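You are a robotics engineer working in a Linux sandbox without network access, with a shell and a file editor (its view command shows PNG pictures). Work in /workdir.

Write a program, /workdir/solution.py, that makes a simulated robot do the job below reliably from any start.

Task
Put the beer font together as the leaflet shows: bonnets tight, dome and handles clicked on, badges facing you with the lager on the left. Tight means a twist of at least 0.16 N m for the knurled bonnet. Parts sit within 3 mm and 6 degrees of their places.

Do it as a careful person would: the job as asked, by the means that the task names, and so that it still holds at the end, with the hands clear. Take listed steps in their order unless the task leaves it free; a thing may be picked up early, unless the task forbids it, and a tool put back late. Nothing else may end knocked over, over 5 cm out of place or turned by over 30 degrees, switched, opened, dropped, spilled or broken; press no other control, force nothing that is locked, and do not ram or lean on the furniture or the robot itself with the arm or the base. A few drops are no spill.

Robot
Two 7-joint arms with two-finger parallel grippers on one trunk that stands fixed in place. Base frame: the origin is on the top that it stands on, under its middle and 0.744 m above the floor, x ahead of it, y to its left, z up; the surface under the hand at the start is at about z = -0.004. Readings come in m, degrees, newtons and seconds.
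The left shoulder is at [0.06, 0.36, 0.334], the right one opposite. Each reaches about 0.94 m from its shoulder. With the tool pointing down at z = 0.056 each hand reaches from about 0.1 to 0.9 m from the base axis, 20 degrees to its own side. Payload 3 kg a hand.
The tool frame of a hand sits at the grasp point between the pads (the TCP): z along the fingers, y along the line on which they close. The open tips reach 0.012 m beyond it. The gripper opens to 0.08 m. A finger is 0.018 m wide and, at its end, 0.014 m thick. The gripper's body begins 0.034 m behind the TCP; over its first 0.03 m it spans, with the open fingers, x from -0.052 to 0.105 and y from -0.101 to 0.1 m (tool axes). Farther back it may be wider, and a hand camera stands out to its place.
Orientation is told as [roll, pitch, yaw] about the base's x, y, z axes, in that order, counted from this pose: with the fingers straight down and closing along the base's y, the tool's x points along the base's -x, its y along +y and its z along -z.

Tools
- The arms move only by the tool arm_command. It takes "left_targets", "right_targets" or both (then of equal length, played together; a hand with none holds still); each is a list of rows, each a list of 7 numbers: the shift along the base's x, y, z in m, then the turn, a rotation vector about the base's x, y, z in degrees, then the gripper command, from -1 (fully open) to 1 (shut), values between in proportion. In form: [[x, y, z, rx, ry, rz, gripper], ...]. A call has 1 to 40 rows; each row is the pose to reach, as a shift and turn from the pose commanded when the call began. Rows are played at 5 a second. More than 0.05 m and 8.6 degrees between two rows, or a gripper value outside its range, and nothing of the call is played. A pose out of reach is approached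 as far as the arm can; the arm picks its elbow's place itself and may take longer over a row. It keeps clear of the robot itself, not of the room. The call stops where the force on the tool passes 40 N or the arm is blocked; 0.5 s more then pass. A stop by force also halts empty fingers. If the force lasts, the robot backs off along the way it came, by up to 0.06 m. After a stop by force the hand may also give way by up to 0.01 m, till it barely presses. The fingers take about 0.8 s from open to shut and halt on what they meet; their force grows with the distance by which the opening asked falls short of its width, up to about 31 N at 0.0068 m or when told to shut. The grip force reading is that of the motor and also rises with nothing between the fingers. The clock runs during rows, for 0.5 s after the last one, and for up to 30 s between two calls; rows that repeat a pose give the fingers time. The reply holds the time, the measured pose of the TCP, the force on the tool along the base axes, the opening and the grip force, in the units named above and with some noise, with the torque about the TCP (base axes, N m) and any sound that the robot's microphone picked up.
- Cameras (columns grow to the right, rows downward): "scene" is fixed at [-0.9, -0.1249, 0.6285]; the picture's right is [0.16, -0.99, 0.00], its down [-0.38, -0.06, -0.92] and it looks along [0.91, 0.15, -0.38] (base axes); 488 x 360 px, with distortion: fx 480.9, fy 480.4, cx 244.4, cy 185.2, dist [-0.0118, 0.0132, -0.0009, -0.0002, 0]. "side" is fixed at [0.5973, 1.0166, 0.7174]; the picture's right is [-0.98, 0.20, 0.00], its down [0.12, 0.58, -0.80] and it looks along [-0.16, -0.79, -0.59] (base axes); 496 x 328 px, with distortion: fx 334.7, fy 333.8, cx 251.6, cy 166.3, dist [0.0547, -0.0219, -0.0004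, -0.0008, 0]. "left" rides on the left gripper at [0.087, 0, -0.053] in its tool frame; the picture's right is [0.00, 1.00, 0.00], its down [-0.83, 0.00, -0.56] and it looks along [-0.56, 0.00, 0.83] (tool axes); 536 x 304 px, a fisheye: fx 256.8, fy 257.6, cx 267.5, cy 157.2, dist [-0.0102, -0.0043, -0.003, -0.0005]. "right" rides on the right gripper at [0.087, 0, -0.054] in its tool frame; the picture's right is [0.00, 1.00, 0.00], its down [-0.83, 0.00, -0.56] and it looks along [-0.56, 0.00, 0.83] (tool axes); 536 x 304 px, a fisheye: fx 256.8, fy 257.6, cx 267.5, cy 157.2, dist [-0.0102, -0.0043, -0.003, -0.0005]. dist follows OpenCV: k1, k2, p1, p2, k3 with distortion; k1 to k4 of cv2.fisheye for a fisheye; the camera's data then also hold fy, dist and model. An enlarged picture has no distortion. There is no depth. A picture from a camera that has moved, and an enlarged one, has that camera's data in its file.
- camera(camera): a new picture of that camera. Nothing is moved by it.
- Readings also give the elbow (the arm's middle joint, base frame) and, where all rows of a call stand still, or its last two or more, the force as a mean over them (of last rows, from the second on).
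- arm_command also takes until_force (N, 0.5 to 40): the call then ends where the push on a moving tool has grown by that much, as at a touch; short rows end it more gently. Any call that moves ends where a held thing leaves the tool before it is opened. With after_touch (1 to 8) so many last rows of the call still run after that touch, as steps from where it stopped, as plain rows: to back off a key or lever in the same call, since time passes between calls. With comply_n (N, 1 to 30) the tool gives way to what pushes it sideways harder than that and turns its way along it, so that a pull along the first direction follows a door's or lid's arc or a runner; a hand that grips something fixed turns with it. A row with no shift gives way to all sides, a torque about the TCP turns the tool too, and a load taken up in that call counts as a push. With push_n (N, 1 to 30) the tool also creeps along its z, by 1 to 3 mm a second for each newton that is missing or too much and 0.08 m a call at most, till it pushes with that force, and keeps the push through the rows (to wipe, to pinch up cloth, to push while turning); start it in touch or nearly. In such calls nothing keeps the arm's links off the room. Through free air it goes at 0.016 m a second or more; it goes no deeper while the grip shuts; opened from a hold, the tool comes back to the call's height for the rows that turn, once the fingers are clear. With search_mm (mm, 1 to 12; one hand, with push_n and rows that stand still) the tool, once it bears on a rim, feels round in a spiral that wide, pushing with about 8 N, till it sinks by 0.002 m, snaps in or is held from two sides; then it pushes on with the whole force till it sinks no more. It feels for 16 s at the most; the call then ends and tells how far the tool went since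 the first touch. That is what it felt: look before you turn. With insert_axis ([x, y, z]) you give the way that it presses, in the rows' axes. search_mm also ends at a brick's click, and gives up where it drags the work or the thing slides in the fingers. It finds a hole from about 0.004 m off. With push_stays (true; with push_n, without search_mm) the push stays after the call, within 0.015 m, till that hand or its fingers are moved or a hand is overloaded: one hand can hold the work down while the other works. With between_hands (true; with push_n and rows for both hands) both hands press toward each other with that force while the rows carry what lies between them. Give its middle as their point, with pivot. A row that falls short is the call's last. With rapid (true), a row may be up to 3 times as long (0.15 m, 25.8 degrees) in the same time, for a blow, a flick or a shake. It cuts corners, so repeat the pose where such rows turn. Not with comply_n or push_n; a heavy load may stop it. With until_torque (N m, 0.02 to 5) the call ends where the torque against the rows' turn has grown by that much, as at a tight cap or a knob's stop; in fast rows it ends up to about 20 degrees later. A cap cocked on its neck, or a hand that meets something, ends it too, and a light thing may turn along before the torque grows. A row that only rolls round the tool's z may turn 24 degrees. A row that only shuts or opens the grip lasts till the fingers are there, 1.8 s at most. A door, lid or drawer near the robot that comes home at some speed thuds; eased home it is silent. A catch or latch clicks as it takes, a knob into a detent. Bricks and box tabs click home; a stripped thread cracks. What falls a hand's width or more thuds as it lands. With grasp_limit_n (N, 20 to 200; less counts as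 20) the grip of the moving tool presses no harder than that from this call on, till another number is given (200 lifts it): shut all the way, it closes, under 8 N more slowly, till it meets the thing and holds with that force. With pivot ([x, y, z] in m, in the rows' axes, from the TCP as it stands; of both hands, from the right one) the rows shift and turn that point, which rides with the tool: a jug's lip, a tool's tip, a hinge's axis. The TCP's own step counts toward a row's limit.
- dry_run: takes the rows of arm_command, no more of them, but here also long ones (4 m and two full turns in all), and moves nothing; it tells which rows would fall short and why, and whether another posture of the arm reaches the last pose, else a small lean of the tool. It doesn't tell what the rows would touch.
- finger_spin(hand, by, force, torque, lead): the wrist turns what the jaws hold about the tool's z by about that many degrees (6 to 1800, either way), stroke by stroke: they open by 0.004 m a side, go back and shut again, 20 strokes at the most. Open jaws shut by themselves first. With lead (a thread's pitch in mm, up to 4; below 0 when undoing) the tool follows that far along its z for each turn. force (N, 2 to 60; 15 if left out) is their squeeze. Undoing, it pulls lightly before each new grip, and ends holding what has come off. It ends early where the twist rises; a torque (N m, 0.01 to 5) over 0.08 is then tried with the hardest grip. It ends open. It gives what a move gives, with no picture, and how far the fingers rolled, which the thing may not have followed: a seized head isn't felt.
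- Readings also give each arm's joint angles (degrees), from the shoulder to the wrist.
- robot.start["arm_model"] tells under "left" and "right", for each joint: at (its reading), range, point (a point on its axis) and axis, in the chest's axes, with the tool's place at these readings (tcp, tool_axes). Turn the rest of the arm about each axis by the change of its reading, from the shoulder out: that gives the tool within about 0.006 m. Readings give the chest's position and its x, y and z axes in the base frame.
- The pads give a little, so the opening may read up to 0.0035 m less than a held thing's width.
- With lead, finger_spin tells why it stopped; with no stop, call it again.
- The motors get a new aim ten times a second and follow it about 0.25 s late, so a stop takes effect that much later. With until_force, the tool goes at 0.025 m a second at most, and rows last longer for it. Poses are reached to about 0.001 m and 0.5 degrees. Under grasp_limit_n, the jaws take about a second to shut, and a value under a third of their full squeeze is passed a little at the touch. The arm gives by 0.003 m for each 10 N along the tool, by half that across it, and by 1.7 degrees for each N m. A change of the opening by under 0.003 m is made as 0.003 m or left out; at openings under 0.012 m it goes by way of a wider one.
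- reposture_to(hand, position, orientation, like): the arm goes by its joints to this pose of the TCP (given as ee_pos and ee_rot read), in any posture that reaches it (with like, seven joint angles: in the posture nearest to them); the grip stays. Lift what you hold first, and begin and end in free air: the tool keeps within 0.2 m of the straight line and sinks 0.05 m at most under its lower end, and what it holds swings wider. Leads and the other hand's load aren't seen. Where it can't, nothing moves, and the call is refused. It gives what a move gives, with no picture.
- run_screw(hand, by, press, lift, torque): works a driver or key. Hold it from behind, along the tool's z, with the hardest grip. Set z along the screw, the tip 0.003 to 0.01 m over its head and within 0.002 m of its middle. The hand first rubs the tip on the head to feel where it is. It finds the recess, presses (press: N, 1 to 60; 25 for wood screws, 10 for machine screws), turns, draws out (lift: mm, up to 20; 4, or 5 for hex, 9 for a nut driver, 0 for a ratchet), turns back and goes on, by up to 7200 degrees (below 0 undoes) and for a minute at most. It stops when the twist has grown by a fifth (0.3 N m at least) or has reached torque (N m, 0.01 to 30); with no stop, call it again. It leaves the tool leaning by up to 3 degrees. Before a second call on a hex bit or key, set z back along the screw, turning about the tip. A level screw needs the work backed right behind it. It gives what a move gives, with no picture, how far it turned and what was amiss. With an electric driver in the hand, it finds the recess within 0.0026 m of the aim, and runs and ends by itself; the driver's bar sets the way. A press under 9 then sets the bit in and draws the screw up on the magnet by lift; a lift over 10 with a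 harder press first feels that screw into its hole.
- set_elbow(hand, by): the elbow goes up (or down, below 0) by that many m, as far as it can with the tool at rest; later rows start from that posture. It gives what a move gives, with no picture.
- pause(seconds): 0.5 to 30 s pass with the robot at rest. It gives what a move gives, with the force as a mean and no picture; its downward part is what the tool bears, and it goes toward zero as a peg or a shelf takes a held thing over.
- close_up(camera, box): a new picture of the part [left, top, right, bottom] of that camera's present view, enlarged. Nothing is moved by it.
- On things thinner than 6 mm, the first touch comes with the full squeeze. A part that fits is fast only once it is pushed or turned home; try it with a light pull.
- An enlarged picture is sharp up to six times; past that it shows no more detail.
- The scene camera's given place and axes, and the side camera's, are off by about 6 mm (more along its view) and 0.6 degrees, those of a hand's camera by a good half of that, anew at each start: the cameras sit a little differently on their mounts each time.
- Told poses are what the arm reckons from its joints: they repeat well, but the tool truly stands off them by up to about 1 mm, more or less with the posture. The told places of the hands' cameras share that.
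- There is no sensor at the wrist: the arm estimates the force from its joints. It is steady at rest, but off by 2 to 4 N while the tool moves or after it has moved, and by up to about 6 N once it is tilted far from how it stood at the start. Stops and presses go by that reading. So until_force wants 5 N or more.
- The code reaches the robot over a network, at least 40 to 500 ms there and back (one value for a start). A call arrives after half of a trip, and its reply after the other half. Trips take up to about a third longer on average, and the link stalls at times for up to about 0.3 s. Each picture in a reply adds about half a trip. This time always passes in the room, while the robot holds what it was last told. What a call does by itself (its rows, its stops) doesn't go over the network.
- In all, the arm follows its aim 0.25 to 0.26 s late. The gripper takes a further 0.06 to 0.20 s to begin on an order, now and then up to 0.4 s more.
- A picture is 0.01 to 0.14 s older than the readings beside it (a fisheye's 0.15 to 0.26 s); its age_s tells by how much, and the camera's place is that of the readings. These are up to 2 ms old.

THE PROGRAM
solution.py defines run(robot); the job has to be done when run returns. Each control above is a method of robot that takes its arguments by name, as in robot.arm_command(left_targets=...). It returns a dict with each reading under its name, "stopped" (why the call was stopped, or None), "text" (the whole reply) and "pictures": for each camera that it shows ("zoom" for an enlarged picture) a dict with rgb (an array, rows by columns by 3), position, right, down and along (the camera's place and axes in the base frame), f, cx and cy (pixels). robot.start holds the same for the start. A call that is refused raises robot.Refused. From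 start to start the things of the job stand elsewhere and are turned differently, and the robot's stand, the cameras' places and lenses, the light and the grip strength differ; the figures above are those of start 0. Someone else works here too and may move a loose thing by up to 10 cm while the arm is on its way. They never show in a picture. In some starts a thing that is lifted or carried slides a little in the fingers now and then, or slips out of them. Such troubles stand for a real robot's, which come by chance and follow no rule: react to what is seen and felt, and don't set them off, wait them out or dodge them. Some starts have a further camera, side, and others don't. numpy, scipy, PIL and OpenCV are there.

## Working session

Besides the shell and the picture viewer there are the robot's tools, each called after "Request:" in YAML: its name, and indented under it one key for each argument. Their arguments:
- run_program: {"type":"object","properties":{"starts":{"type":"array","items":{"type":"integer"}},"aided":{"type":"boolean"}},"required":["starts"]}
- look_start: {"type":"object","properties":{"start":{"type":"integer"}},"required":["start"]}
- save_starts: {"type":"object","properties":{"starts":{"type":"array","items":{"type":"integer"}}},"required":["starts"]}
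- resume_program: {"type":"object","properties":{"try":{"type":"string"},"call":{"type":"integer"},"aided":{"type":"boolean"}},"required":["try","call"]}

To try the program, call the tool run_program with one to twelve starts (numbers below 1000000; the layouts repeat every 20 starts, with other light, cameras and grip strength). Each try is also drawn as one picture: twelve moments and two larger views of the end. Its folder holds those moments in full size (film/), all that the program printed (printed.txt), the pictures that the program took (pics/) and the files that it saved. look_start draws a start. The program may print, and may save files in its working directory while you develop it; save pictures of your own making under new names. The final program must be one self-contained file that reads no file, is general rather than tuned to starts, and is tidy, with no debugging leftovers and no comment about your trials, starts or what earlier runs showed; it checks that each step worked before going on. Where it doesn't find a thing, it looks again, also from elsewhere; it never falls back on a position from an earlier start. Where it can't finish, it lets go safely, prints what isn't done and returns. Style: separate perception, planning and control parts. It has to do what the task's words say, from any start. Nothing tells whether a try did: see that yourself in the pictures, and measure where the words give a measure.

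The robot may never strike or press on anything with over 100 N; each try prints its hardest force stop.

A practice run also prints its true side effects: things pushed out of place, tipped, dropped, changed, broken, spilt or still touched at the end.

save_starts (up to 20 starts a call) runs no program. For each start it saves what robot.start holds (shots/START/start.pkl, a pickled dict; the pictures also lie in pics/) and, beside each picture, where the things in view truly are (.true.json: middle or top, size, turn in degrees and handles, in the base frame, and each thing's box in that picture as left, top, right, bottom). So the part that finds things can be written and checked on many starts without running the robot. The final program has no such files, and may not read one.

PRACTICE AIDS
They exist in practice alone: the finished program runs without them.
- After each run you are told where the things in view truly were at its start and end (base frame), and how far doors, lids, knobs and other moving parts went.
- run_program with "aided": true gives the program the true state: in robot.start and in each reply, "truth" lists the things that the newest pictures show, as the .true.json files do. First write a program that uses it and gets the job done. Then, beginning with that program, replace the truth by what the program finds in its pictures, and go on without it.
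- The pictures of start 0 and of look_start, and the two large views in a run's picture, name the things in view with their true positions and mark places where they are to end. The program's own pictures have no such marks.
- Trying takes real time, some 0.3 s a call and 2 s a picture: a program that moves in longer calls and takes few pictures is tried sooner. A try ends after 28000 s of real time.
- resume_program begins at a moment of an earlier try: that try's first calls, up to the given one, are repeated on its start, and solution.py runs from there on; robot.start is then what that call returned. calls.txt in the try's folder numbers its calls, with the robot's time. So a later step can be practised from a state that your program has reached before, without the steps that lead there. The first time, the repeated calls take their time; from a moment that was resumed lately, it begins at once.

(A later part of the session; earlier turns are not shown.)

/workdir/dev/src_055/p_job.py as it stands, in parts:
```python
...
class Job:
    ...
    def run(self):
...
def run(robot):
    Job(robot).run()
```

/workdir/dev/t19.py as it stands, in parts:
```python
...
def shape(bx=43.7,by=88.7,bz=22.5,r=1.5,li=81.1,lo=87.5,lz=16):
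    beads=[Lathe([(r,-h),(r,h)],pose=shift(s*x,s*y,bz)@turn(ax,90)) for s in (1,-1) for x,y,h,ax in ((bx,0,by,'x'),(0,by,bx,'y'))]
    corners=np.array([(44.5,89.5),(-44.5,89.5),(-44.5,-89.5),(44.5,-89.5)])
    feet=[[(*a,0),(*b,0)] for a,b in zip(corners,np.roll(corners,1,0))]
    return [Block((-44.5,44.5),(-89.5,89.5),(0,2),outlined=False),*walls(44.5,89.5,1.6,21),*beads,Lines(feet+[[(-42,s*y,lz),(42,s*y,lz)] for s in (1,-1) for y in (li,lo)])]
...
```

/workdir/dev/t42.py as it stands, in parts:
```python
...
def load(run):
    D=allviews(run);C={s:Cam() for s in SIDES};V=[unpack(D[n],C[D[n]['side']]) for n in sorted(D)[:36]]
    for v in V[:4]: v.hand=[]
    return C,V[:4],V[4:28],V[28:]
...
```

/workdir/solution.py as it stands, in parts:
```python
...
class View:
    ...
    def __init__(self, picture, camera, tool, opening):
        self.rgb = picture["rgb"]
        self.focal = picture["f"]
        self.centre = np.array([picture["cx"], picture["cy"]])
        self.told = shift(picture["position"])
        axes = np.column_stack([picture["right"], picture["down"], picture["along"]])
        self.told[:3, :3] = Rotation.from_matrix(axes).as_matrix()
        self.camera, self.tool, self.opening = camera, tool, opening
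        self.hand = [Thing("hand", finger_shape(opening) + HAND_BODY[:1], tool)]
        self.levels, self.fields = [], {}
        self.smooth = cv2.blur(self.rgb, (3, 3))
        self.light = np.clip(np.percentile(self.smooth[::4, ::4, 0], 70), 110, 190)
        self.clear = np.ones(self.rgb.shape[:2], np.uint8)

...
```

Request:
run_program:
  starts: [191,192,193,194,195,196,197,198,199,200]

```text
start 191: the program ran to its end; ended at 1210 s after 673 calls; force stops 0; side effects: none; picture: runs/070_start191/film.png
truly, at the start (base frame, m): steel drip tray middle [0.322, 0.383, 0.006], turned 15.0 degrees; black drip grid middle [0.122, 0.023, 0.004], turned -89.0 degrees; red seat seal middle [0.238, 0.218, -0.002], turned -157.0 degrees; white piston middle [0.237, -0.044, 0.018], turned -176.0 degrees; yellow lager badge middle [0.345, -0.121, 0.032], turned -96.0 degrees; red seat seal middle [0.553, 0.021, -0.002], turned 151.0 degrees; white piston middle [0.228, -0.218, 0.018], turned 27.0 degrees; green cider badge middle [0.336, -0.218, 0.032], turned -96.0 degrees; knurled bonnet middle [0.463, 0.284, 0.001], turned 175.0 degrees; black tap handle middle [0.483, -0.161, 0.005], turned 54.0 degrees; knurled bonnet middle [0.461, 0.42, 0.001], turned 83.0 degrees; black tap handle middle [0.453, -0.206, 0.005], turned 146.0 degrees; copper dome cap middle [0.371, 0.535, 0.008], turned 153.0 degrees; font leaflet middle [0.623, 0.357, 0.12], turned -98.0 degrees
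truly, at the end (base frame, m): steel drip tray middle [0.318, 0.104, 0.012], turned -96.0 degrees; black drip grid middle [0.318, 0.104, 0.026], turned 85.0 degrees; red seat seal middle [0.353, 0.162, 0.181], turned -157.0 degrees; white piston middle [0.353, 0.161, 0.21], turned -42.0 degrees; yellow lager badge middle [0.426, 0.155, 0.23], turned -96.0 degrees; red seat seal middle [0.341, 0.04, 0.181], turned 57.0 degrees; white piston middle [0.341, 0.04, 0.21], turned 91.0 degrees; green cider badge middle [0.414, 0.034, 0.23], turned -96.0 degrees; knurled bonnet middle [0.341, 0.041, 0.2], turned 62.0 degrees; black tap handle middle [0.353, 0.161, 0.252], turned -169.0 degrees; knurled bonnet middle [0.353, 0.162, 0.2], turned 111.0 degrees; black tap handle middle [0.341, 0.04, 0.252], turned 177.0 degrees; copper dome cap middle [0.42, 0.094, 0.231], turned -163.0 degrees
drip tray: done
drip grid: done
left seal: done
left piston: done
left bonnet: done
right seal: done
right piston: done
right bonnet: done
dome: done
lager badge: done
cider badge: done
left handle: the fingers meet something
left handle: done
right handle: done
The font is put together.

start 192: the program ran to its end; ended at 1255 s after 659 calls; force stops 0; side effects: none; picture: runs/070_start192/film.png
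truly, at the start (base frame, m): steel drip tray middle [0.215, 0.345, 0.005], turned 111.0 degrees; black drip grid middle [0.136, -0.182, 0.003], turned -75.0 degrees; red seat seal middle [0.35, 0.235, -0.003], turned 35.0 degrees; white piston middle [0.24, -0.322, 0.019], turned -102.0 degrees; yellow lager badge middle [0.302, -0.206, 0.035], turned -94.0 degrees; red seat seal middle [0.324, 0.19, -0.003], turned 62.0 degrees; white piston middle [0.579, -0.129, 0.019], turned 27.0 degrees; green cider badge middle [0.295, -0.315, 0.035], turned -94.0 degrees; knurled bonnet middle [0.403, 0.2, 0.0], turned 125.0 degrees; black tap handle middle [0.492, -0.11, 0.005], turned -165.0 degrees; knurled bonnet middle [0.413, 0.283, 0.0], turned 27.0 degrees; black tap handle middle [0.461, -0.27, 0.005], turned -106.0 degrees; copper dome cap middle [0.139, 0.053, 0.007], turned -138.0 degrees; font leaflet middle [0.583, 0.352, 0.115], turned -89.0 degrees
truly, at the end (base frame, m): steel drip tray middle [0.264, 0.013, 0.012], turned -94.0 degrees; black drip grid middle [0.264, 0.013, 0.028], turned 86.0 degrees; red seat seal middle [0.301, 0.077, 0.199], turned 79.0 degrees; white piston middle [0.292, -0.056, 0.231], turned 163.0 degrees; yellow lager badge middle [0.382, 0.072, 0.252], turned -94.0 degrees; red seat seal middle [0.293, -0.057, 0.199], turned 78.0 degrees; white piston middle [0.301, 0.077, 0.231], turned 95.0 degrees; green cider badge middle [0.374, -0.063, 0.252], turned -94.0 degrees; knurled bonnet middle [0.293, -0.057, 0.22], turned 170.0 degrees; black tap handle middle [0.292, -0.056, 0.277], turned 39.0 degrees; knurled bonnet middle [0.301, 0.077, 0.22], turned 162.0 degrees; black tap handle middle [0.301, 0.077, 0.277], turned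 154.0 degrees; copper dome cap middle [0.378, 0.005, 0.253], turned 109.0 degrees
drip tray: done
drip grid: done
left seal: done
left piston: stopped in row 4 (right hand): the held thing left the tool; the commanded pose is now the measured one
left piston: done
left bonnet: done
right seal: done
right piston: done
right bonnet: done
dome: done
lager badge: done
cider badge: done
left handle: done
right handle: done
The font is put together.

start 193: the program ran to its end; ended at 1343 s after 699 calls; force stops 0; side effects: none; picture: runs/070_start193/film.png
truly, at the start (base frame, m): steel drip tray middle [0.218, 0.549, 0.002], turned 53.0 degrees; black drip grid middle [0.161, -0.026, 0.0], turned 116.0 degrees; red seat seal middle [0.153, 0.163, -0.005], turned 39.0 degrees; white piston middle [0.263, -0.112, 0.015], turned 108.0 degrees; yellow lager badge middle [0.349, -0.046, 0.029], turned -84.0 degrees; red seat seal middle [0.224, 0.339, -0.005], turned -134.0 degrees; white piston middle [0.519, -0.157, 0.015], turned -158.0 degrees; green cider badge middle [0.36, -0.144, 0.029], turned -84.0 degrees; knurled bonnet middle [0.462, 0.22, -0.002], turned 35.0 degrees; black tap handle middle [0.42, 0.061, 0.002], turned 99.0 degrees; knurled bonnet middle [0.289, 0.364, -0.002], turned 151.0 degrees; black tap handle middle [0.515, -0.072, 0.002], turned -162.0 degrees; copper dome cap middle [0.379, 0.46, 0.004], turned -65.0 degrees; font leaflet middle [0.551, 0.513, 0.116], turned -84.0 degrees; pillar candle middle [0.937, 0.041, 0.153], turned 96.0 degrees; pillar candle middle [0.923, 0.17, 0.163], turned 96.0 degrees
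truly, at the end (base frame, m): steel drip tray middle [0.275, 0.167, 0.008], turned -84.0 degrees; black drip grid middle [0.275, 0.167, 0.023], turned -83.0 degrees; red seat seal middle [0.297, 0.232, 0.178], turned -126.0 degrees; white piston middle [0.311, 0.11, 0.207], turned 68.0 degrees; yellow lager badge middle [0.371, 0.24, 0.227], turned -83.0 degrees; red seat seal middle [0.311, 0.11, 0.178], turned -173.0 degrees; white piston middle [0.297, 0.231, 0.207], turned -86.0 degrees; green cider badge middle [0.384, 0.118, 0.227], turned -83.0 degrees; knurled bonnet middle [0.311, 0.11, 0.197], turned 108.0 degrees; black tap handle middle [0.311, 0.11, 0.25], turned 59.0 degrees; knurled bonnet middle [0.297, 0.232, 0.197], turned 154.0 degrees; black tap handle middle [0.297, 0.231, 0.25], turned -37.0 degrees; copper dome cap middle [0.378, 0.179, 0.228], turned -108.0 degrees
drip tray: done
drip grid: done
left seal: done
left piston: done
left bonnet: done
right seal: done
right piston: done
right bonnet: done
dome: done
lager badge: done
cider badge: done
left handle: done
right handle: done
The font is put together.

start 194: the program ran to its end; ended at 1283 s after 683 calls; force stops 0; side effects: none; picture: runs/070_start194/film.png
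truly, at the start (base frame, m): steel drip tray middle [0.248, 0.365, 0.01], turned 5.0 degrees; black drip grid middle [0.128, 0.063, 0.008], turned 93.0 degrees; red seat seal middle [0.37, 0.242, 0.003], turned 19.0 degrees; white piston middle [0.451, -0.195, 0.022], turned -136.0 degrees; yellow lager badge middle [0.273, -0.126, 0.036], turned -95.0 degrees; red seat seal middle [0.451, 0.414, 0.003], turned 131.0 degrees; white piston middle [0.104, -0.165, 0.022], turned -93.0 degrees; green cider badge middle [0.265, -0.222, 0.036], turned -95.0 degrees; knurled bonnet middle [0.501, 0.148, 0.006], turned 161.0 degrees; black tap handle middle [0.395, -0.099, 0.01], turned 13.0 degrees; knurled bonnet middle [0.374, 0.332, 0.006], turned 97.0 degrees; black tap handle middle [0.381, -0.174, 0.015], turned 51.0 degrees; copper dome cap middle [0.172, 0.266, 0.012], turned 89.0 degrees; pillar candle middle [0.867, -0.156, 0.162], turned 85.0 degrees; pillar candle middle [0.878, -0.026, 0.172], turned 85.0 degrees; pillar candle middle [0.855, -0.285, 0.155], turned 85.0 degrees
truly, at the end (base frame, m): steel drip tray middle [0.243, 0.1, 0.016], turned -95.0 degrees; black drip grid middle [0.244, 0.1, 0.03], turned 85.0 degrees; red seat seal middle [0.266, 0.038, 0.181], turned -110.0 degrees; white piston middle [0.277, 0.156, 0.21], turned -125.0 degrees; yellow lager badge middle [0.348, 0.149, 0.229], turned -95.0 degrees; red seat seal middle [0.277, 0.157, 0.181], turned 75.0 degrees; white piston middle [0.267, 0.037, 0.209], turned -55.0 degrees; green cider badge middle [0.338, 0.031, 0.229], turned -95.0 degrees; knurled bonnet middle [0.267, 0.038, 0.2], turned 85.0 degrees; black tap handle middle [0.267, 0.037, 0.251], turned -178.0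 degrees; knurled bonnet middle [0.277, 0.156, 0.2], turned 153.0 degrees; black tap handle middle [0.277, 0.156, 0.251], turned -112.0 degrees; copper dome cap middle [0.344, 0.091, 0.23], turned 157.0 degrees
drip tray: done
drip grid: done
left seal: done
left piston: done
left bonnet: done
right seal: done
right piston: done
right bonnet: done
dome: done
lager badge: done
cider badge: done
left handle: done
right handle: the fingers meet something
right handle: done
The font is put together.

start 195: the program ran to its end; ended at 1174 s after 663 calls; force stops 0; side effects: none; picture: runs/070_start195/film.png
truly, at the start (base frame, m): steel drip tray middle [0.159, 0.022, 0.004], turned -116.0 degrees; black drip grid middle [0.203, -0.218, 0.002], turned 83.0 degrees; red seat seal middle [0.144, -0.11, -0.003], turned -164.0 degrees; white piston middle [0.373, -0.153, 0.016], turned 80.0 degrees; yellow lager badge middle [0.375, -0.246, 0.03], turned -86.0 degrees; red seat seal middle [0.113, 0.163, -0.003], turned -171.0 degrees; white piston middle [0.595, -0.22, 0.016], turned -1.0 degrees; green cider badge middle [0.381, -0.34, 0.03], turned -86.0 degrees; knurled bonnet middle [0.582, 0.07, 0.0], turned 1.0 degrees; black tap handle middle [0.531, -0.13, 0.004], turned -39.0 degrees; knurled bonnet middle [0.323, 0.27, 0.0], turned 59.0 degrees; black tap handle middle [0.545, -0.272, 0.004], turned -23.0 degrees; copper dome cap middle [0.229, 0.263, 0.006], turned 5.0 degrees; font leaflet middle [0.599, 0.318, 0.117], turned -89.0 degrees
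truly, at the end (base frame, m): steel drip tray middle [0.313, -0.027, 0.01], turned 93.0 degrees; black drip grid middle [0.312, -0.027, 0.024], turned -86.0 degrees; red seat seal middle [0.337, 0.033, 0.172], turned 43.0 degrees; white piston middle [0.344, -0.083, 0.2], turned 122.0 degrees; yellow lager badge middle [0.407, 0.038, 0.218], turned -86.0 degrees; white piston middle [0.336, 0.033, 0.2], turned -162.0 degrees; green cider badge middle [0.414, -0.078, 0.218], turned -86.0 degrees; knurled bonnet middle [0.344, -0.083, 0.19], turned -120.0 degrees; black tap handle middle [0.344, -0.083, 0.24], turned -177.0 degrees; knurled bonnet middle [0.337, 0.034, 0.19], turned -130.0 degrees; black tap handle middle [0.336, 0.033, 0.24], turned 104.0 degrees; copper dome cap middle [0.411, -0.02, 0.219], turned 37.0 degrees
drip tray: done
drip grid: done
left seal: done
left piston: done
left bonnet: stopped in row 4 (right hand): the held thing left the tool; the commanded pose is now the measured one
left bonnet: done
right seal: done
right piston: done
right bonnet: done
dome: done
lager badge: done
cider badge: done
left handle: done
right handle: done
The font is put together.

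start 196: the program ran to its end; ended at 2117 s after 1082 calls; force stops 0; side effects: none; picture: runs/070_start196/film.png
truly, at the start (base frame, m): steel drip tray middle [0.119, 0.134, 0.01], turned 31.0 degrees; black drip grid middle [0.238, -0.21, 0.008], turned -58.0 degrees; red seat seal middle [0.364, 0.333, 0.003], turned 42.0 degrees; white piston middle [0.238, -0.045, 0.022], turned 48.0 degrees; yellow lager badge middle [0.352, -0.131, 0.035], turned -95.0 degrees; red seat seal middle [0.342, 0.382, 0.003], turned 92.0 degrees; white piston middle [0.471, -0.302, 0.022], turned -94.0 degrees; green cider badge middle [0.344, -0.225, 0.035], turned -95.0 degrees; knurled bonnet middle [0.47, 0.282, 0.006], turned -33.0 degrees; black tap handle middle [0.5, -0.061, 0.01], turned -76.0 degrees; knurled bonnet middle [0.499, 0.362, 0.006], turned 82.0 degrees; black tap handle middle [0.495, -0.165, 0.01], turned 30.0 degrees; copper dome cap middle [0.33, 0.479, 0.012], turned -115.0 degrees; font leaflet middle [0.673, 0.416, 0.131], turned -95.0 degrees
truly, at the end (base frame, m): steel drip tray middle [0.323, 0.095, 0.016], turned -95.0 degrees; black drip grid middle [0.322, 0.095, 0.03], turned 85.0 degrees; red seat seal middle [0.356, 0.151, 0.178], turned 99.0 degrees; white piston middle [0.345, 0.035, 0.205], turned -9.0 degrees; yellow lager badge middle [0.426, 0.145, 0.224], turned -95.0 degrees; red seat seal middle [0.346, 0.035, 0.178], turned 27.0 degrees; white piston middle [0.356, 0.151, 0.205], turned -71.0 degrees; green cider badge middle [0.415, 0.029, 0.224], turned -95.0 degrees; knurled bonnet middle [0.356, 0.151, 0.196], turned 75.0 degrees; black tap handle middle [0.345, 0.035, 0.246], turned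 -121.0 degrees; knurled bonnet middle [0.346, 0.035, 0.196], turned 164.0 degrees; black tap handle middle [0.356, 0.151, 0.246], turned -172.0 degrees; copper dome cap middle [0.421, 0.087, 0.225], turned -171.0 degrees
drip tray: done
drip grid: done
left seal: done
left piston: done
left bonnet: stopped (left hand): the held thing left the tool; the commanded pose is now the measured one
left bonnet: the bonnet is not where it was
left bonnet: the bonnet is not where it was
left bonnet: done
right seal: done
right piston: done
right bonnet: the bonnet is out of reach where it seems to be
right bonnet: done
dome: done
lager badge: done
cider badge: done
left handle: stopped in row 4 (right hand): the held thing left the tool; the commanded pose is now the measured one
left handle: done
right handle: done
The font is put together.

start 197: the program ran to its end; ended at 1331 s after 661 calls; force stops 0; side effects: none; picture: runs/070_start197/film.png
truly, at the start (base frame, m): steel drip tray middle [0.169, 0.171, 0.01], turned -55.0 degrees; black drip grid middle [0.221, -0.377, 0.008], turned -106.0 degrees; red seat seal middle [0.435, 0.118, 0.002], turned 134.0 degrees; white piston middle [0.462, -0.247, 0.024], turned -109.0 degrees; yellow lager badge middle [0.334, -0.332, 0.039], turned -86.0 degrees; red seat seal middle [0.113, -0.086, 0.002], turned -172.0 degrees; white piston middle [0.354, -0.527, 0.024], turned 153.0 degrees; green cider badge middle [0.341, -0.44, 0.039], turned -86.0 degrees; knurled bonnet middle [0.339, 0.052, 0.005], turned -98.0 degrees; black tap handle middle [0.367, -0.281, 0.02], turned -6.0 degrees; knurled bonnet middle [0.366, 0.137, 0.005], turned 10.0 degrees; black tap handle middle [0.462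, -0.345, 0.015], turned 43.0 degrees; copper dome cap middle [0.331, 0.271, 0.012], turned -46.0 degrees; font leaflet middle [0.573, 0.25, 0.13], turned -86.0 degrees
truly, at the end (base frame, m): steel drip tray middle [0.27, -0.121, 0.016], turned 94.0 degrees; black drip grid middle [0.27, -0.12, 0.032], turned 93.0 degrees; red seat seal middle [0.297, -0.051, 0.203], turned 96.0 degrees; white piston middle [0.306, -0.184, 0.235], turned -30.0 degrees; yellow lager badge middle [0.378, -0.045, 0.256], turned -86.0 degrees; white piston middle [0.297, -0.051, 0.235], turned -96.0 degrees; green cider badge middle [0.387, -0.179, 0.256], turned -86.0 degrees; knurled bonnet middle [0.306, -0.185, 0.224], turned 171.0 degrees; black tap handle middle [0.306, -0.184, 0.281], turned -90.0 degrees; knurled bonnet middle [0.297, -0.051, 0.224], turned 135.0 degrees; black tap handle middle [0.297, -0.051, 0.281], turned 110.0 degrees; copper dome cap middle [0.382, -0.113, 0.257], turned -12.0 degrees
drip tray: done
drip grid: the fingers did not close on the grid
drip grid: the grid lies otherwise than it seemed
drip grid: done
left seal: done
left piston: done
left bonnet: done
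right seal: done
right piston: done
right bonnet: done
dome: done
lager badge: done
cider badge: done
left handle: done
right handle: done
The font is put together.

start 198: the program ran to its end; ended at 1169 s after 648 calls; force stops 0; side effects: none; picture: runs/070_start198/film.png
truly, at the start (base frame, m): steel drip tray middle [0.111, 0.162, 0.003], turned -42.0 degrees; black drip grid middle [0.216, -0.279, 0.001], turned 37.0 degrees; red seat seal middle [0.388, 0.126, -0.005], turned 13.0 degrees; white piston middle [0.407, -0.228, 0.026], turned -7.0 degrees; yellow lager badge middle [0.367, -0.236, 0.029], turned -89.0 degrees; red seat seal middle [0.415, 0.359, -0.005], turned 127.0 degrees; white piston middle [0.339, -0.12, 0.022], turned 71.0 degrees; green cider badge middle [0.369, -0.335, 0.029], turned -89.0 degrees; knurled bonnet middle [0.395, 0.287, -0.002], turned 24.0 degrees; black tap handle middle [0.535, -0.193, 0.002], turned 22.0 degrees; knurled bonnet middle [0.405, 0.198, -0.002], turned -46.0 degrees; black tap handle middle [0.536, -0.285, 0.002], turned 170.0 degrees; copper dome cap middle [0.304, 0.36, 0.005], turned -171.0 degrees; font leaflet middle [0.632, 0.321, 0.118], turned -89.0 degrees
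truly, at the end (base frame, m): steel drip tray middle [0.314, -0.017, 0.009], turned 91.0 degrees; black drip grid middle [0.313, -0.017, 0.024], turned -89.0 degrees; red seat seal middle [0.344, -0.077, 0.18], turned 131.0 degrees; white piston middle [0.341, 0.046, 0.209], turned 129.0 degrees; yellow lager badge middle [0.415, 0.047, 0.229], turned -89.0 degrees; red seat seal middle [0.341, 0.046, 0.18], turned 44.0 degrees; white piston middle [0.343, -0.077, 0.209], turned 96.0 degrees; green cider badge middle [0.418, -0.076, 0.229], turned -89.0 degrees; knurled bonnet middle [0.344, -0.077, 0.199], turned 74.0 degrees; black tap handle middle [0.343, -0.077, 0.252], turned -156.0 degrees; knurled bonnet middle [0.341, 0.046, 0.199], turned 24.0 degrees; black tap handle middle [0.342, 0.046, 0.252], turned 143.0 degrees; copper dome cap middle [0.417, -0.014, 0.23], turned -36.0 degrees
drip tray: done
drip grid: done
left seal: done
left piston: done
left bonnet: done
right seal: done
right piston: done
right bonnet: done
dome: done
lager badge: done
cider badge: done
left handle: done
right handle: done
The font is put together.

start 199: the program ran to its end; ended at 1343 s after 634 calls; force stops 0; side effects: none; picture: runs/070_start199/film.png
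truly, at the start (base frame, m): steel drip tray middle [0.299, 0.411, 0.003], turned 179.0 degrees; black drip grid middle [0.157, -0.124, 0.001], turned -23.0 degrees; red seat seal middle [0.487, -0.097, -0.005], turned -14.0 degrees; white piston middle [0.434, -0.309, 0.027], turned 143.0 degrees; yellow lager badge middle [0.35, -0.151, 0.031], turned -95.0 degrees; red seat seal middle [0.516, 0.023, -0.005], turned 36.0 degrees; white piston middle [0.519, -0.04, 0.017], turned -84.0 degrees; green cider badge middle [0.341, -0.253, 0.031], turned -95.0 degrees; knurled bonnet middle [0.283, 0.221, -0.001], turned -10.0 degrees; black tap handle middle [0.477, -0.162, 0.008], turned 67.0 degrees; knurled bonnet middle [0.446, 0.268, -0.001], turned -16.0 degrees; black tap handle middle [0.504, -0.291, 0.003], turned 137.0 degrees; copper dome cap middle [0.358, 0.292, 0.005], turned 118.0 degrees; font leaflet middle [0.654, 0.387, 0.118], turned -98.0 degrees; pillar candle middle [0.945, -0.183, 0.155], turned 85.0 degrees; pillar candle middle [0.956, -0.053, 0.162], turned 85.0 degrees
truly, at the end (base frame, m): steel drip tray middle [0.318, 0.071, 0.009], turned 86.0 degrees; black drip grid middle [0.317, 0.071, 0.025], turned 85.0 degrees; red seat seal middle [0.354, 0.132, 0.187], turned -114.0 degrees; white piston middle [0.354, 0.132, 0.218], turned 116.0 degrees; yellow lager badge middle [0.432, 0.126, 0.238], turned -95.0 degrees; red seat seal middle [0.343, 0.005, 0.187], turned -125.0 degrees; white piston middle [0.344, 0.005, 0.217], turned 137.0 degrees; green cider badge middle [0.421, -0.002, 0.238], turned -94.0 degrees; knurled bonnet middle [0.354, 0.132, 0.207], turned 77.0 degrees; black tap handle middle [0.344, 0.005, 0.262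], turned 143.0 degrees; knurled bonnet middle [0.343, 0.005, 0.207], turned -131.0 degrees; black tap handle middle [0.354, 0.133, 0.262], turned 137.0 degrees; copper dome cap middle [0.426, 0.062, 0.239], turned 94.0 degrees
drip tray: done
drip grid: done
left seal: done
left piston: done
left bonnet: done
right seal: done
right piston: done
right bonnet: done
dome: done
lager badge: stopped in row 5 (left hand): the held thing left the tool; the commanded pose is now the measured one
lager badge: done
cider badge: done
left handle: done
right handle: done
The font is put together.

start 200: the program ran to its end; ended at 1395 s after 701 calls; force stops 0; side effects: none; picture: runs/070_start200/film.png
truly, at the start (base frame, m): steel drip tray middle [0.437, 0.467, 0.008], turned 157.0 degrees; black drip grid middle [-0.059, 0.15, 0.006], turned -170.0 degrees; red seat seal middle [0.198, 0.075, 0.0], turned 0.0 degrees; white piston middle [0.336, -0.084, 0.021], turned -158.0 degrees; yellow lager badge middle [0.135, -0.001, 0.035], turned -139.0 degrees; red seat seal middle [0.379, 0.264, 0.0], turned 91.0 degrees; white piston middle [0.122, -0.078, 0.031], turned 108.0 degrees; green cider badge middle [0.059, -0.066, 0.035], turned -139.0 degrees; knurled bonnet middle [0.473, 0.035, 0.003], turned -125.0 degrees; black tap handle middle [0.212, -0.089, 0.013], turned 16.0 degrees; knurled bonnet middle [0.547, 0.021, 0.003], turned -35.0 degrees; black tap handle middle [0.149, -0.197, 0.008], turned 105.0 degrees; copper dome cap middle [0.602, 0.298, 0.01], turned 168.0 degrees; pillar candle middle [0.637, -0.354, 0.172], turned 41.0 degrees; pillar candle middle [0.539, -0.439, 0.164], turned 41.0 degrees
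truly, at the end (base frame, m): steel drip tray middle [0.269, 0.181, 0.014], turned -139.0 degrees; black drip grid middle [0.269, 0.18, 0.029], turned 41.0 degrees; red seat seal middle [0.241, 0.117, 0.188], turned -25.0 degrees; white piston middle [0.336, 0.199, 0.217], turned -127.0 degrees; yellow lager badge middle [0.385, 0.141, 0.238], turned -140.0 degrees; red seat seal middle [0.336, 0.198, 0.188], turned -65.0 degrees; white piston middle [0.242, 0.117, 0.217], turned 139.0 degrees; green cider badge middle [0.291, 0.06, 0.238], turned -139.0 degrees; knurled bonnet middle [0.336, 0.198, 0.207], turned 59.0 degrees; black tap handle middle [0.336, 0.199, 0.261], turned 47.0 degrees; knurled bonnet middle [0.242, 0.117, 0.207], turned 159.0 degrees; black tap handle middle [0.242, 0.117, 0.261], turned -18.0 degrees; copper dome cap middle [0.338, 0.1, 0.239], turned -41.0 degrees; lighter button middle [0.25, -1.057, 0.151], slid to -0.0 (shut 0.0, open 0.003); gas lighter middle [0.27, -1.039, 0.132], turned 41.0 degrees
truly, parts that move: lighter button slides from 0 (shut) to 3 (open) mm: -0 at the start, -0 to -0 on the way, -0 at the end
drip tray: done
drip grid: done
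left seal: the seal is not where it was
left seal: done
left piston: done
left bonnet: done
right seal: done
right piston: done
right bonnet: done
dome: done
lager badge: done
cider badge: done
left handle: done
right handle: done
The font is put together.
```

```bash
cd /workdir && cp solution.py dev/final_070.py && ls runs/070_start195 && ls runs/070_start195/pics | wc -l && grep -n "finger_spin" runs/070_start195/calls.txt runs/070_start197/calls.txt | cut -c1-160 && sed -n 1,3p runs/070_start195/calls.txt | cut -c1-200; ls runs/070_start195/pics | sed -n 1,12p; grep -n "grasp_limit_n.: 20[,}]\|grasp_limit_n=20\b" runs/070_start195/calls.txt runs/070_start197/calls.txt | cut -c1-200
```

```text
calls.txt
film
film.png
pics
printed.txt
solution.py
364
runs/070_start195/calls.txt:336:336 572.3 s finger_spin
runs/070_start195/calls.txt:337:337 604.6 s finger_spin
runs/070_start195/calls.txt:463:463 842.8 s finger_spin
runs/070_start197/calls.txt:300:300 623.3 s finger_spin
runs/070_start197/calls.txt:301:301 648.1 s finger_spin
runs/070_start197/calls.txt:433:433 942.3 s finger_spin
1 3.9 s reposture_to
2 5.0 s pause
3 5.1 s close_up
000_left.json
000_left.png
000_right.json
000_right.png
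000_scene.json
000_scene.png
000_side.json
000_side.png
004_zoom.json
004_zoom.png
005_zoom.json
005_zoom.png
```

View /workdir/runs/070_start195/film.png

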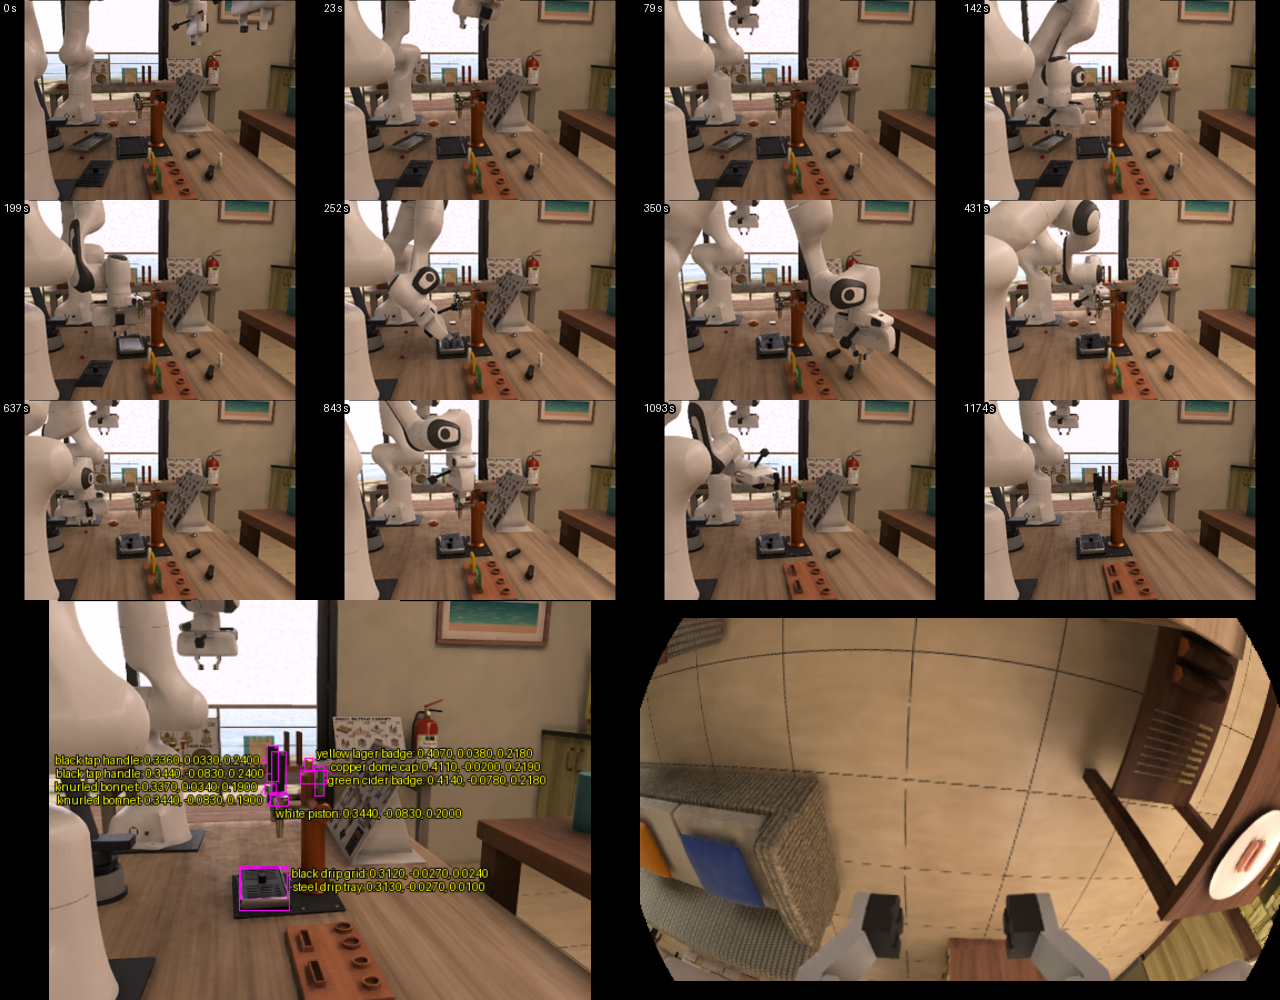

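```bash
cd /workdir && cat > /tmp/sheet.py <<'E'
import sys,glob,os,cv2,numpy as np,json
def sheet(run,lo,hi):
    fs=sorted(glob.glob(f'runs/{run}/pics/*_zoom.png'),key=lambda f:int(os.path.basename(f).split('_')[0]))
    out=[]
    for f in fs:
        n=int(os.path.basename(f).split('_')[0])
        if lo<=n<=hi:
            im=cv2.imread(f); s=200/max(im.shape[:2]); im=cv2.resize(im,None,fx=s,fy=s,interpolation=cv2.INTER_AREA)
            t=np.zeros((200,200,3),np.uint8); t[:im.shape[0],:im.shape[1]]=im
            cv2.putText(t,f'{run[-3:]}:{n}',(3,14),0,0.5,(0,255,255),1); out.append(t)
    return out
a=sys.argv[1:]; ts=[]
for i in range(0,len(a),3):
    ts+=sheet(a[i],int(a[i+1]),int(a[i+2]))
    while len(ts)%7: ts.append(np.zeros((200,200,3),np.uint8))
cv2.imwrite('v/a.png',np.vstack([np.hstack(ts[i:i+7]) for i in range(0,len(ts),7)])); print(len(ts))
E
ls runs/070_start195/pics | tail -3; for r in 195 197; do awk '/close_up|camera/{n++} /finger_spin/{print n, $0}' runs/070_start$r/calls.txt; done; ls runs/070_start195/pics | grep png | sed -n 95,110p | tr '\n' ' '
```

```text
707_zoom.png
710_zoom.json
710_zoom.png
106 336 572.3 s finger_spin
106 337 604.6 s finger_spin
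134 463 842.8 s finger_spin
98 300 623.3 s finger_spin
98 301 648.1 s finger_spin
126 433 942.3 s finger_spin
317_zoom.png 325_zoom.png 332_zoom.png 333_zoom.png 334_zoom.png 335_zoom.png 339_zoom.png 340_zoom.png 341_zoom.png 342_zoom.png 350_zoom.png 354_zoom.png 361_zoom.png 364_zoom.png 367_zoom.png 368_zoom.png 
```

```bash
cd /workdir && python3 /tmp/sheet.py 070_start195 385 430 070_start197 350 400
```

```text
28
```

View /workdir/v/a.png

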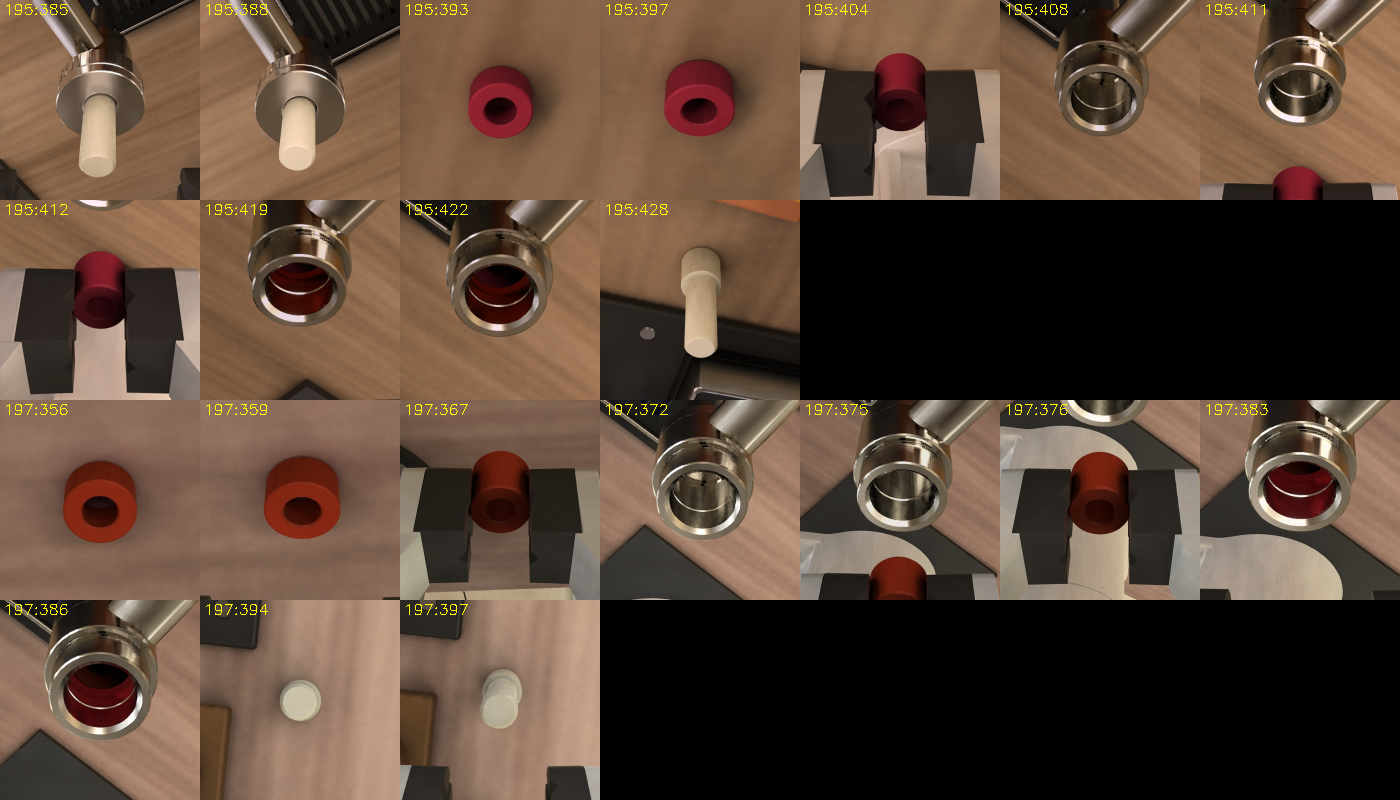

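```bash
cd /workdir && ls runs/070_start191/film | tr '\n' ' '; sed -n '/def read/,/^$/p' src/n_scout.py; cat > /tmp/sheet2.py <<'E'
import sys,glob,os,cv2,numpy as np,json
rows=[]
cid={191:(.414,.034,.23),192:(.374,-.063,.252),193:(.384,.118,.227),194:(.338,.031,.229),195:(.414,-.078,.218),196:(.415,.029,.224),197:(.387,-.179,.256),198:(.418,-.076,.229),199:(.421,-.002,.238),200:(.291,.06,.238)}
lag={191:(.426,.155,.23),192:(.382,.072,.252),193:(.371,.24,.227),194:(.348,.149,.229),195:(.407,.038,.218),196:(.426,.145,.224),197:(.378,-.045,.256),198:(.415,.047,.229),199:(.432,.126,.238),200:(.385,.141,.238)}
def tile(f,lab):
    im=cv2.imread(f); s=170/max(im.shape[:2]); im=cv2.resize(im,None,fx=s,fy=s,interpolation=cv2.INTER_AREA)
    t=np.zeros((170,170,3),np.uint8); t[:im.shape[0],:im.shape[1]]=im
    cv2.putText(t,lab,(3,14),0,0.5,(0,255,255),1); return t
for r in range(191,201):
    fs=sorted(glob.glob(f'runs/070_start{r}/pics/*_zoom.png'),key=lambda f:int(os.path.basename(f).split('_')[0]))
    ts=[]
    for p in (np.array(lag[r]),np.array(cid[r]),(np.array(lag[r])+cid[r])/2):
        best=None
        for f in fs:
            j=json.load(open(f[:-4]+'.json')); pos=np.array(j['position']); d=p-pos
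            z=d@j['along']
            if z<=0: continue
            im=None
            u=j['cx']+j['f']*(d@j['right'])/z; v=j['cy']+j['f']*(d@j['down'])/z
            h,w=cv2.imread(f).shape[:2] if 0<u<1500 and 0<v<1500 else (0,0)
            if w and np.hypot(u-w/2,v-h/2)*z/j['f']<0.012: best=f
        ts.append(tile(best,str(r)) if best else np.zeros((170,170,3),np.uint8))
    ts.append(tile(fs[-1],str(r)))
    rows.append(np.hstack(ts))
cv2.imwrite('v/a.png',np.hstack([np.vstack(rows[:5]),np.vstack(rows[5:])]))
E
python3 /tmp/sheet2.py; cmp solution.py runs/070_start200/solution.py && echo "solution.py is the file that ran"
```

```text
00_0s.png 01_26s.png 02_81s.png 03_138s.png 04_183s.png 05_243s.png 06_334s.png 07_473s.png 08_599s.png 09_782s.png 10_1070s.png 11_1210s.png     def read(self, badge):
        """A standing badge, turned as its print is seen to be from the side that it should face."""
        middle, radius = badge.ball()
        for arm in self.rig.nearest_first():
            views = self.look_at(arm, [middle], radius, UP - badge.pose[:3, 0])
            if views and unit(middle - views[0].eye) @ badge.pose[:3, 0] > 0.4:
                return as_printed(badge, views)
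        return badge

solution.py is the file that ran
```

View /workdir/v/a.png

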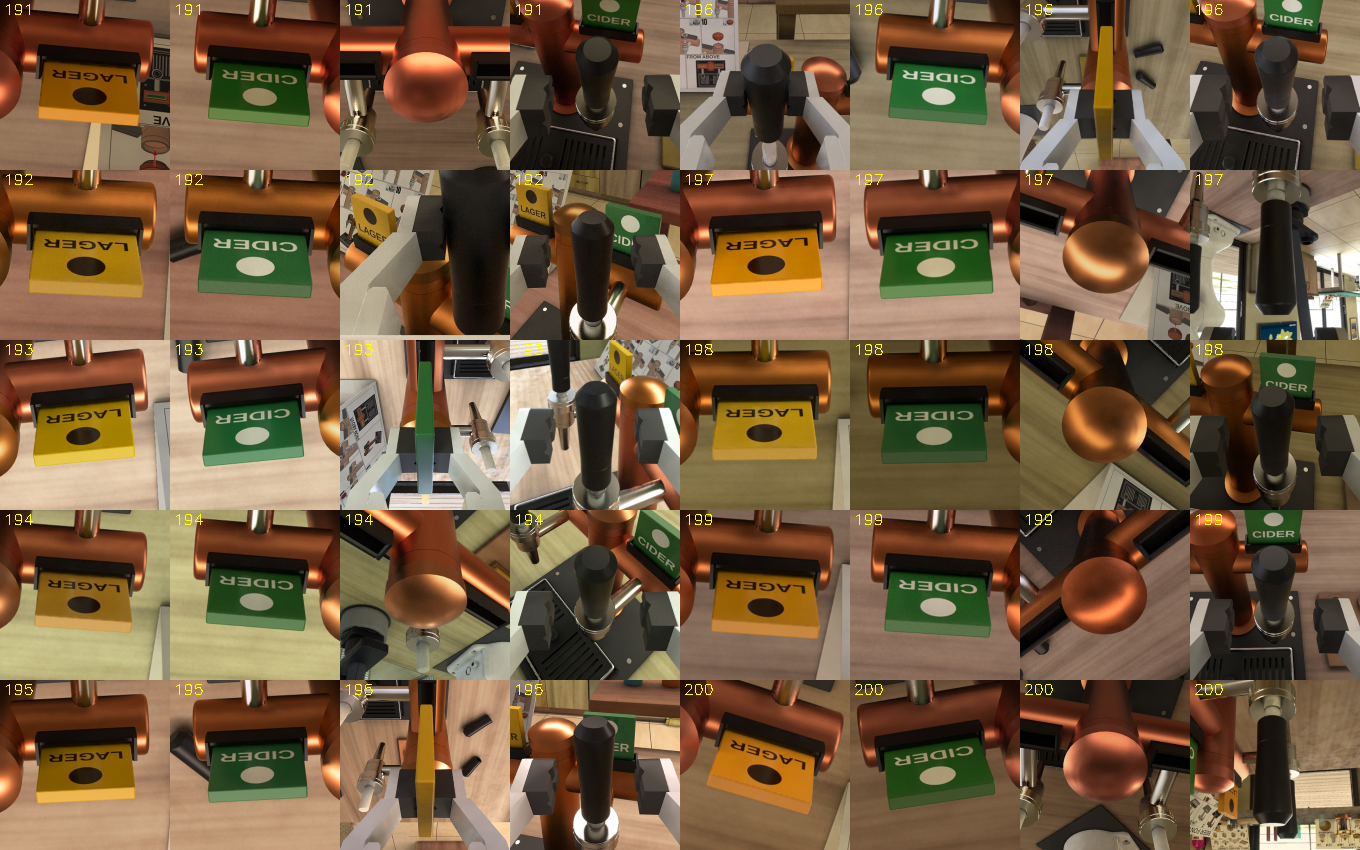

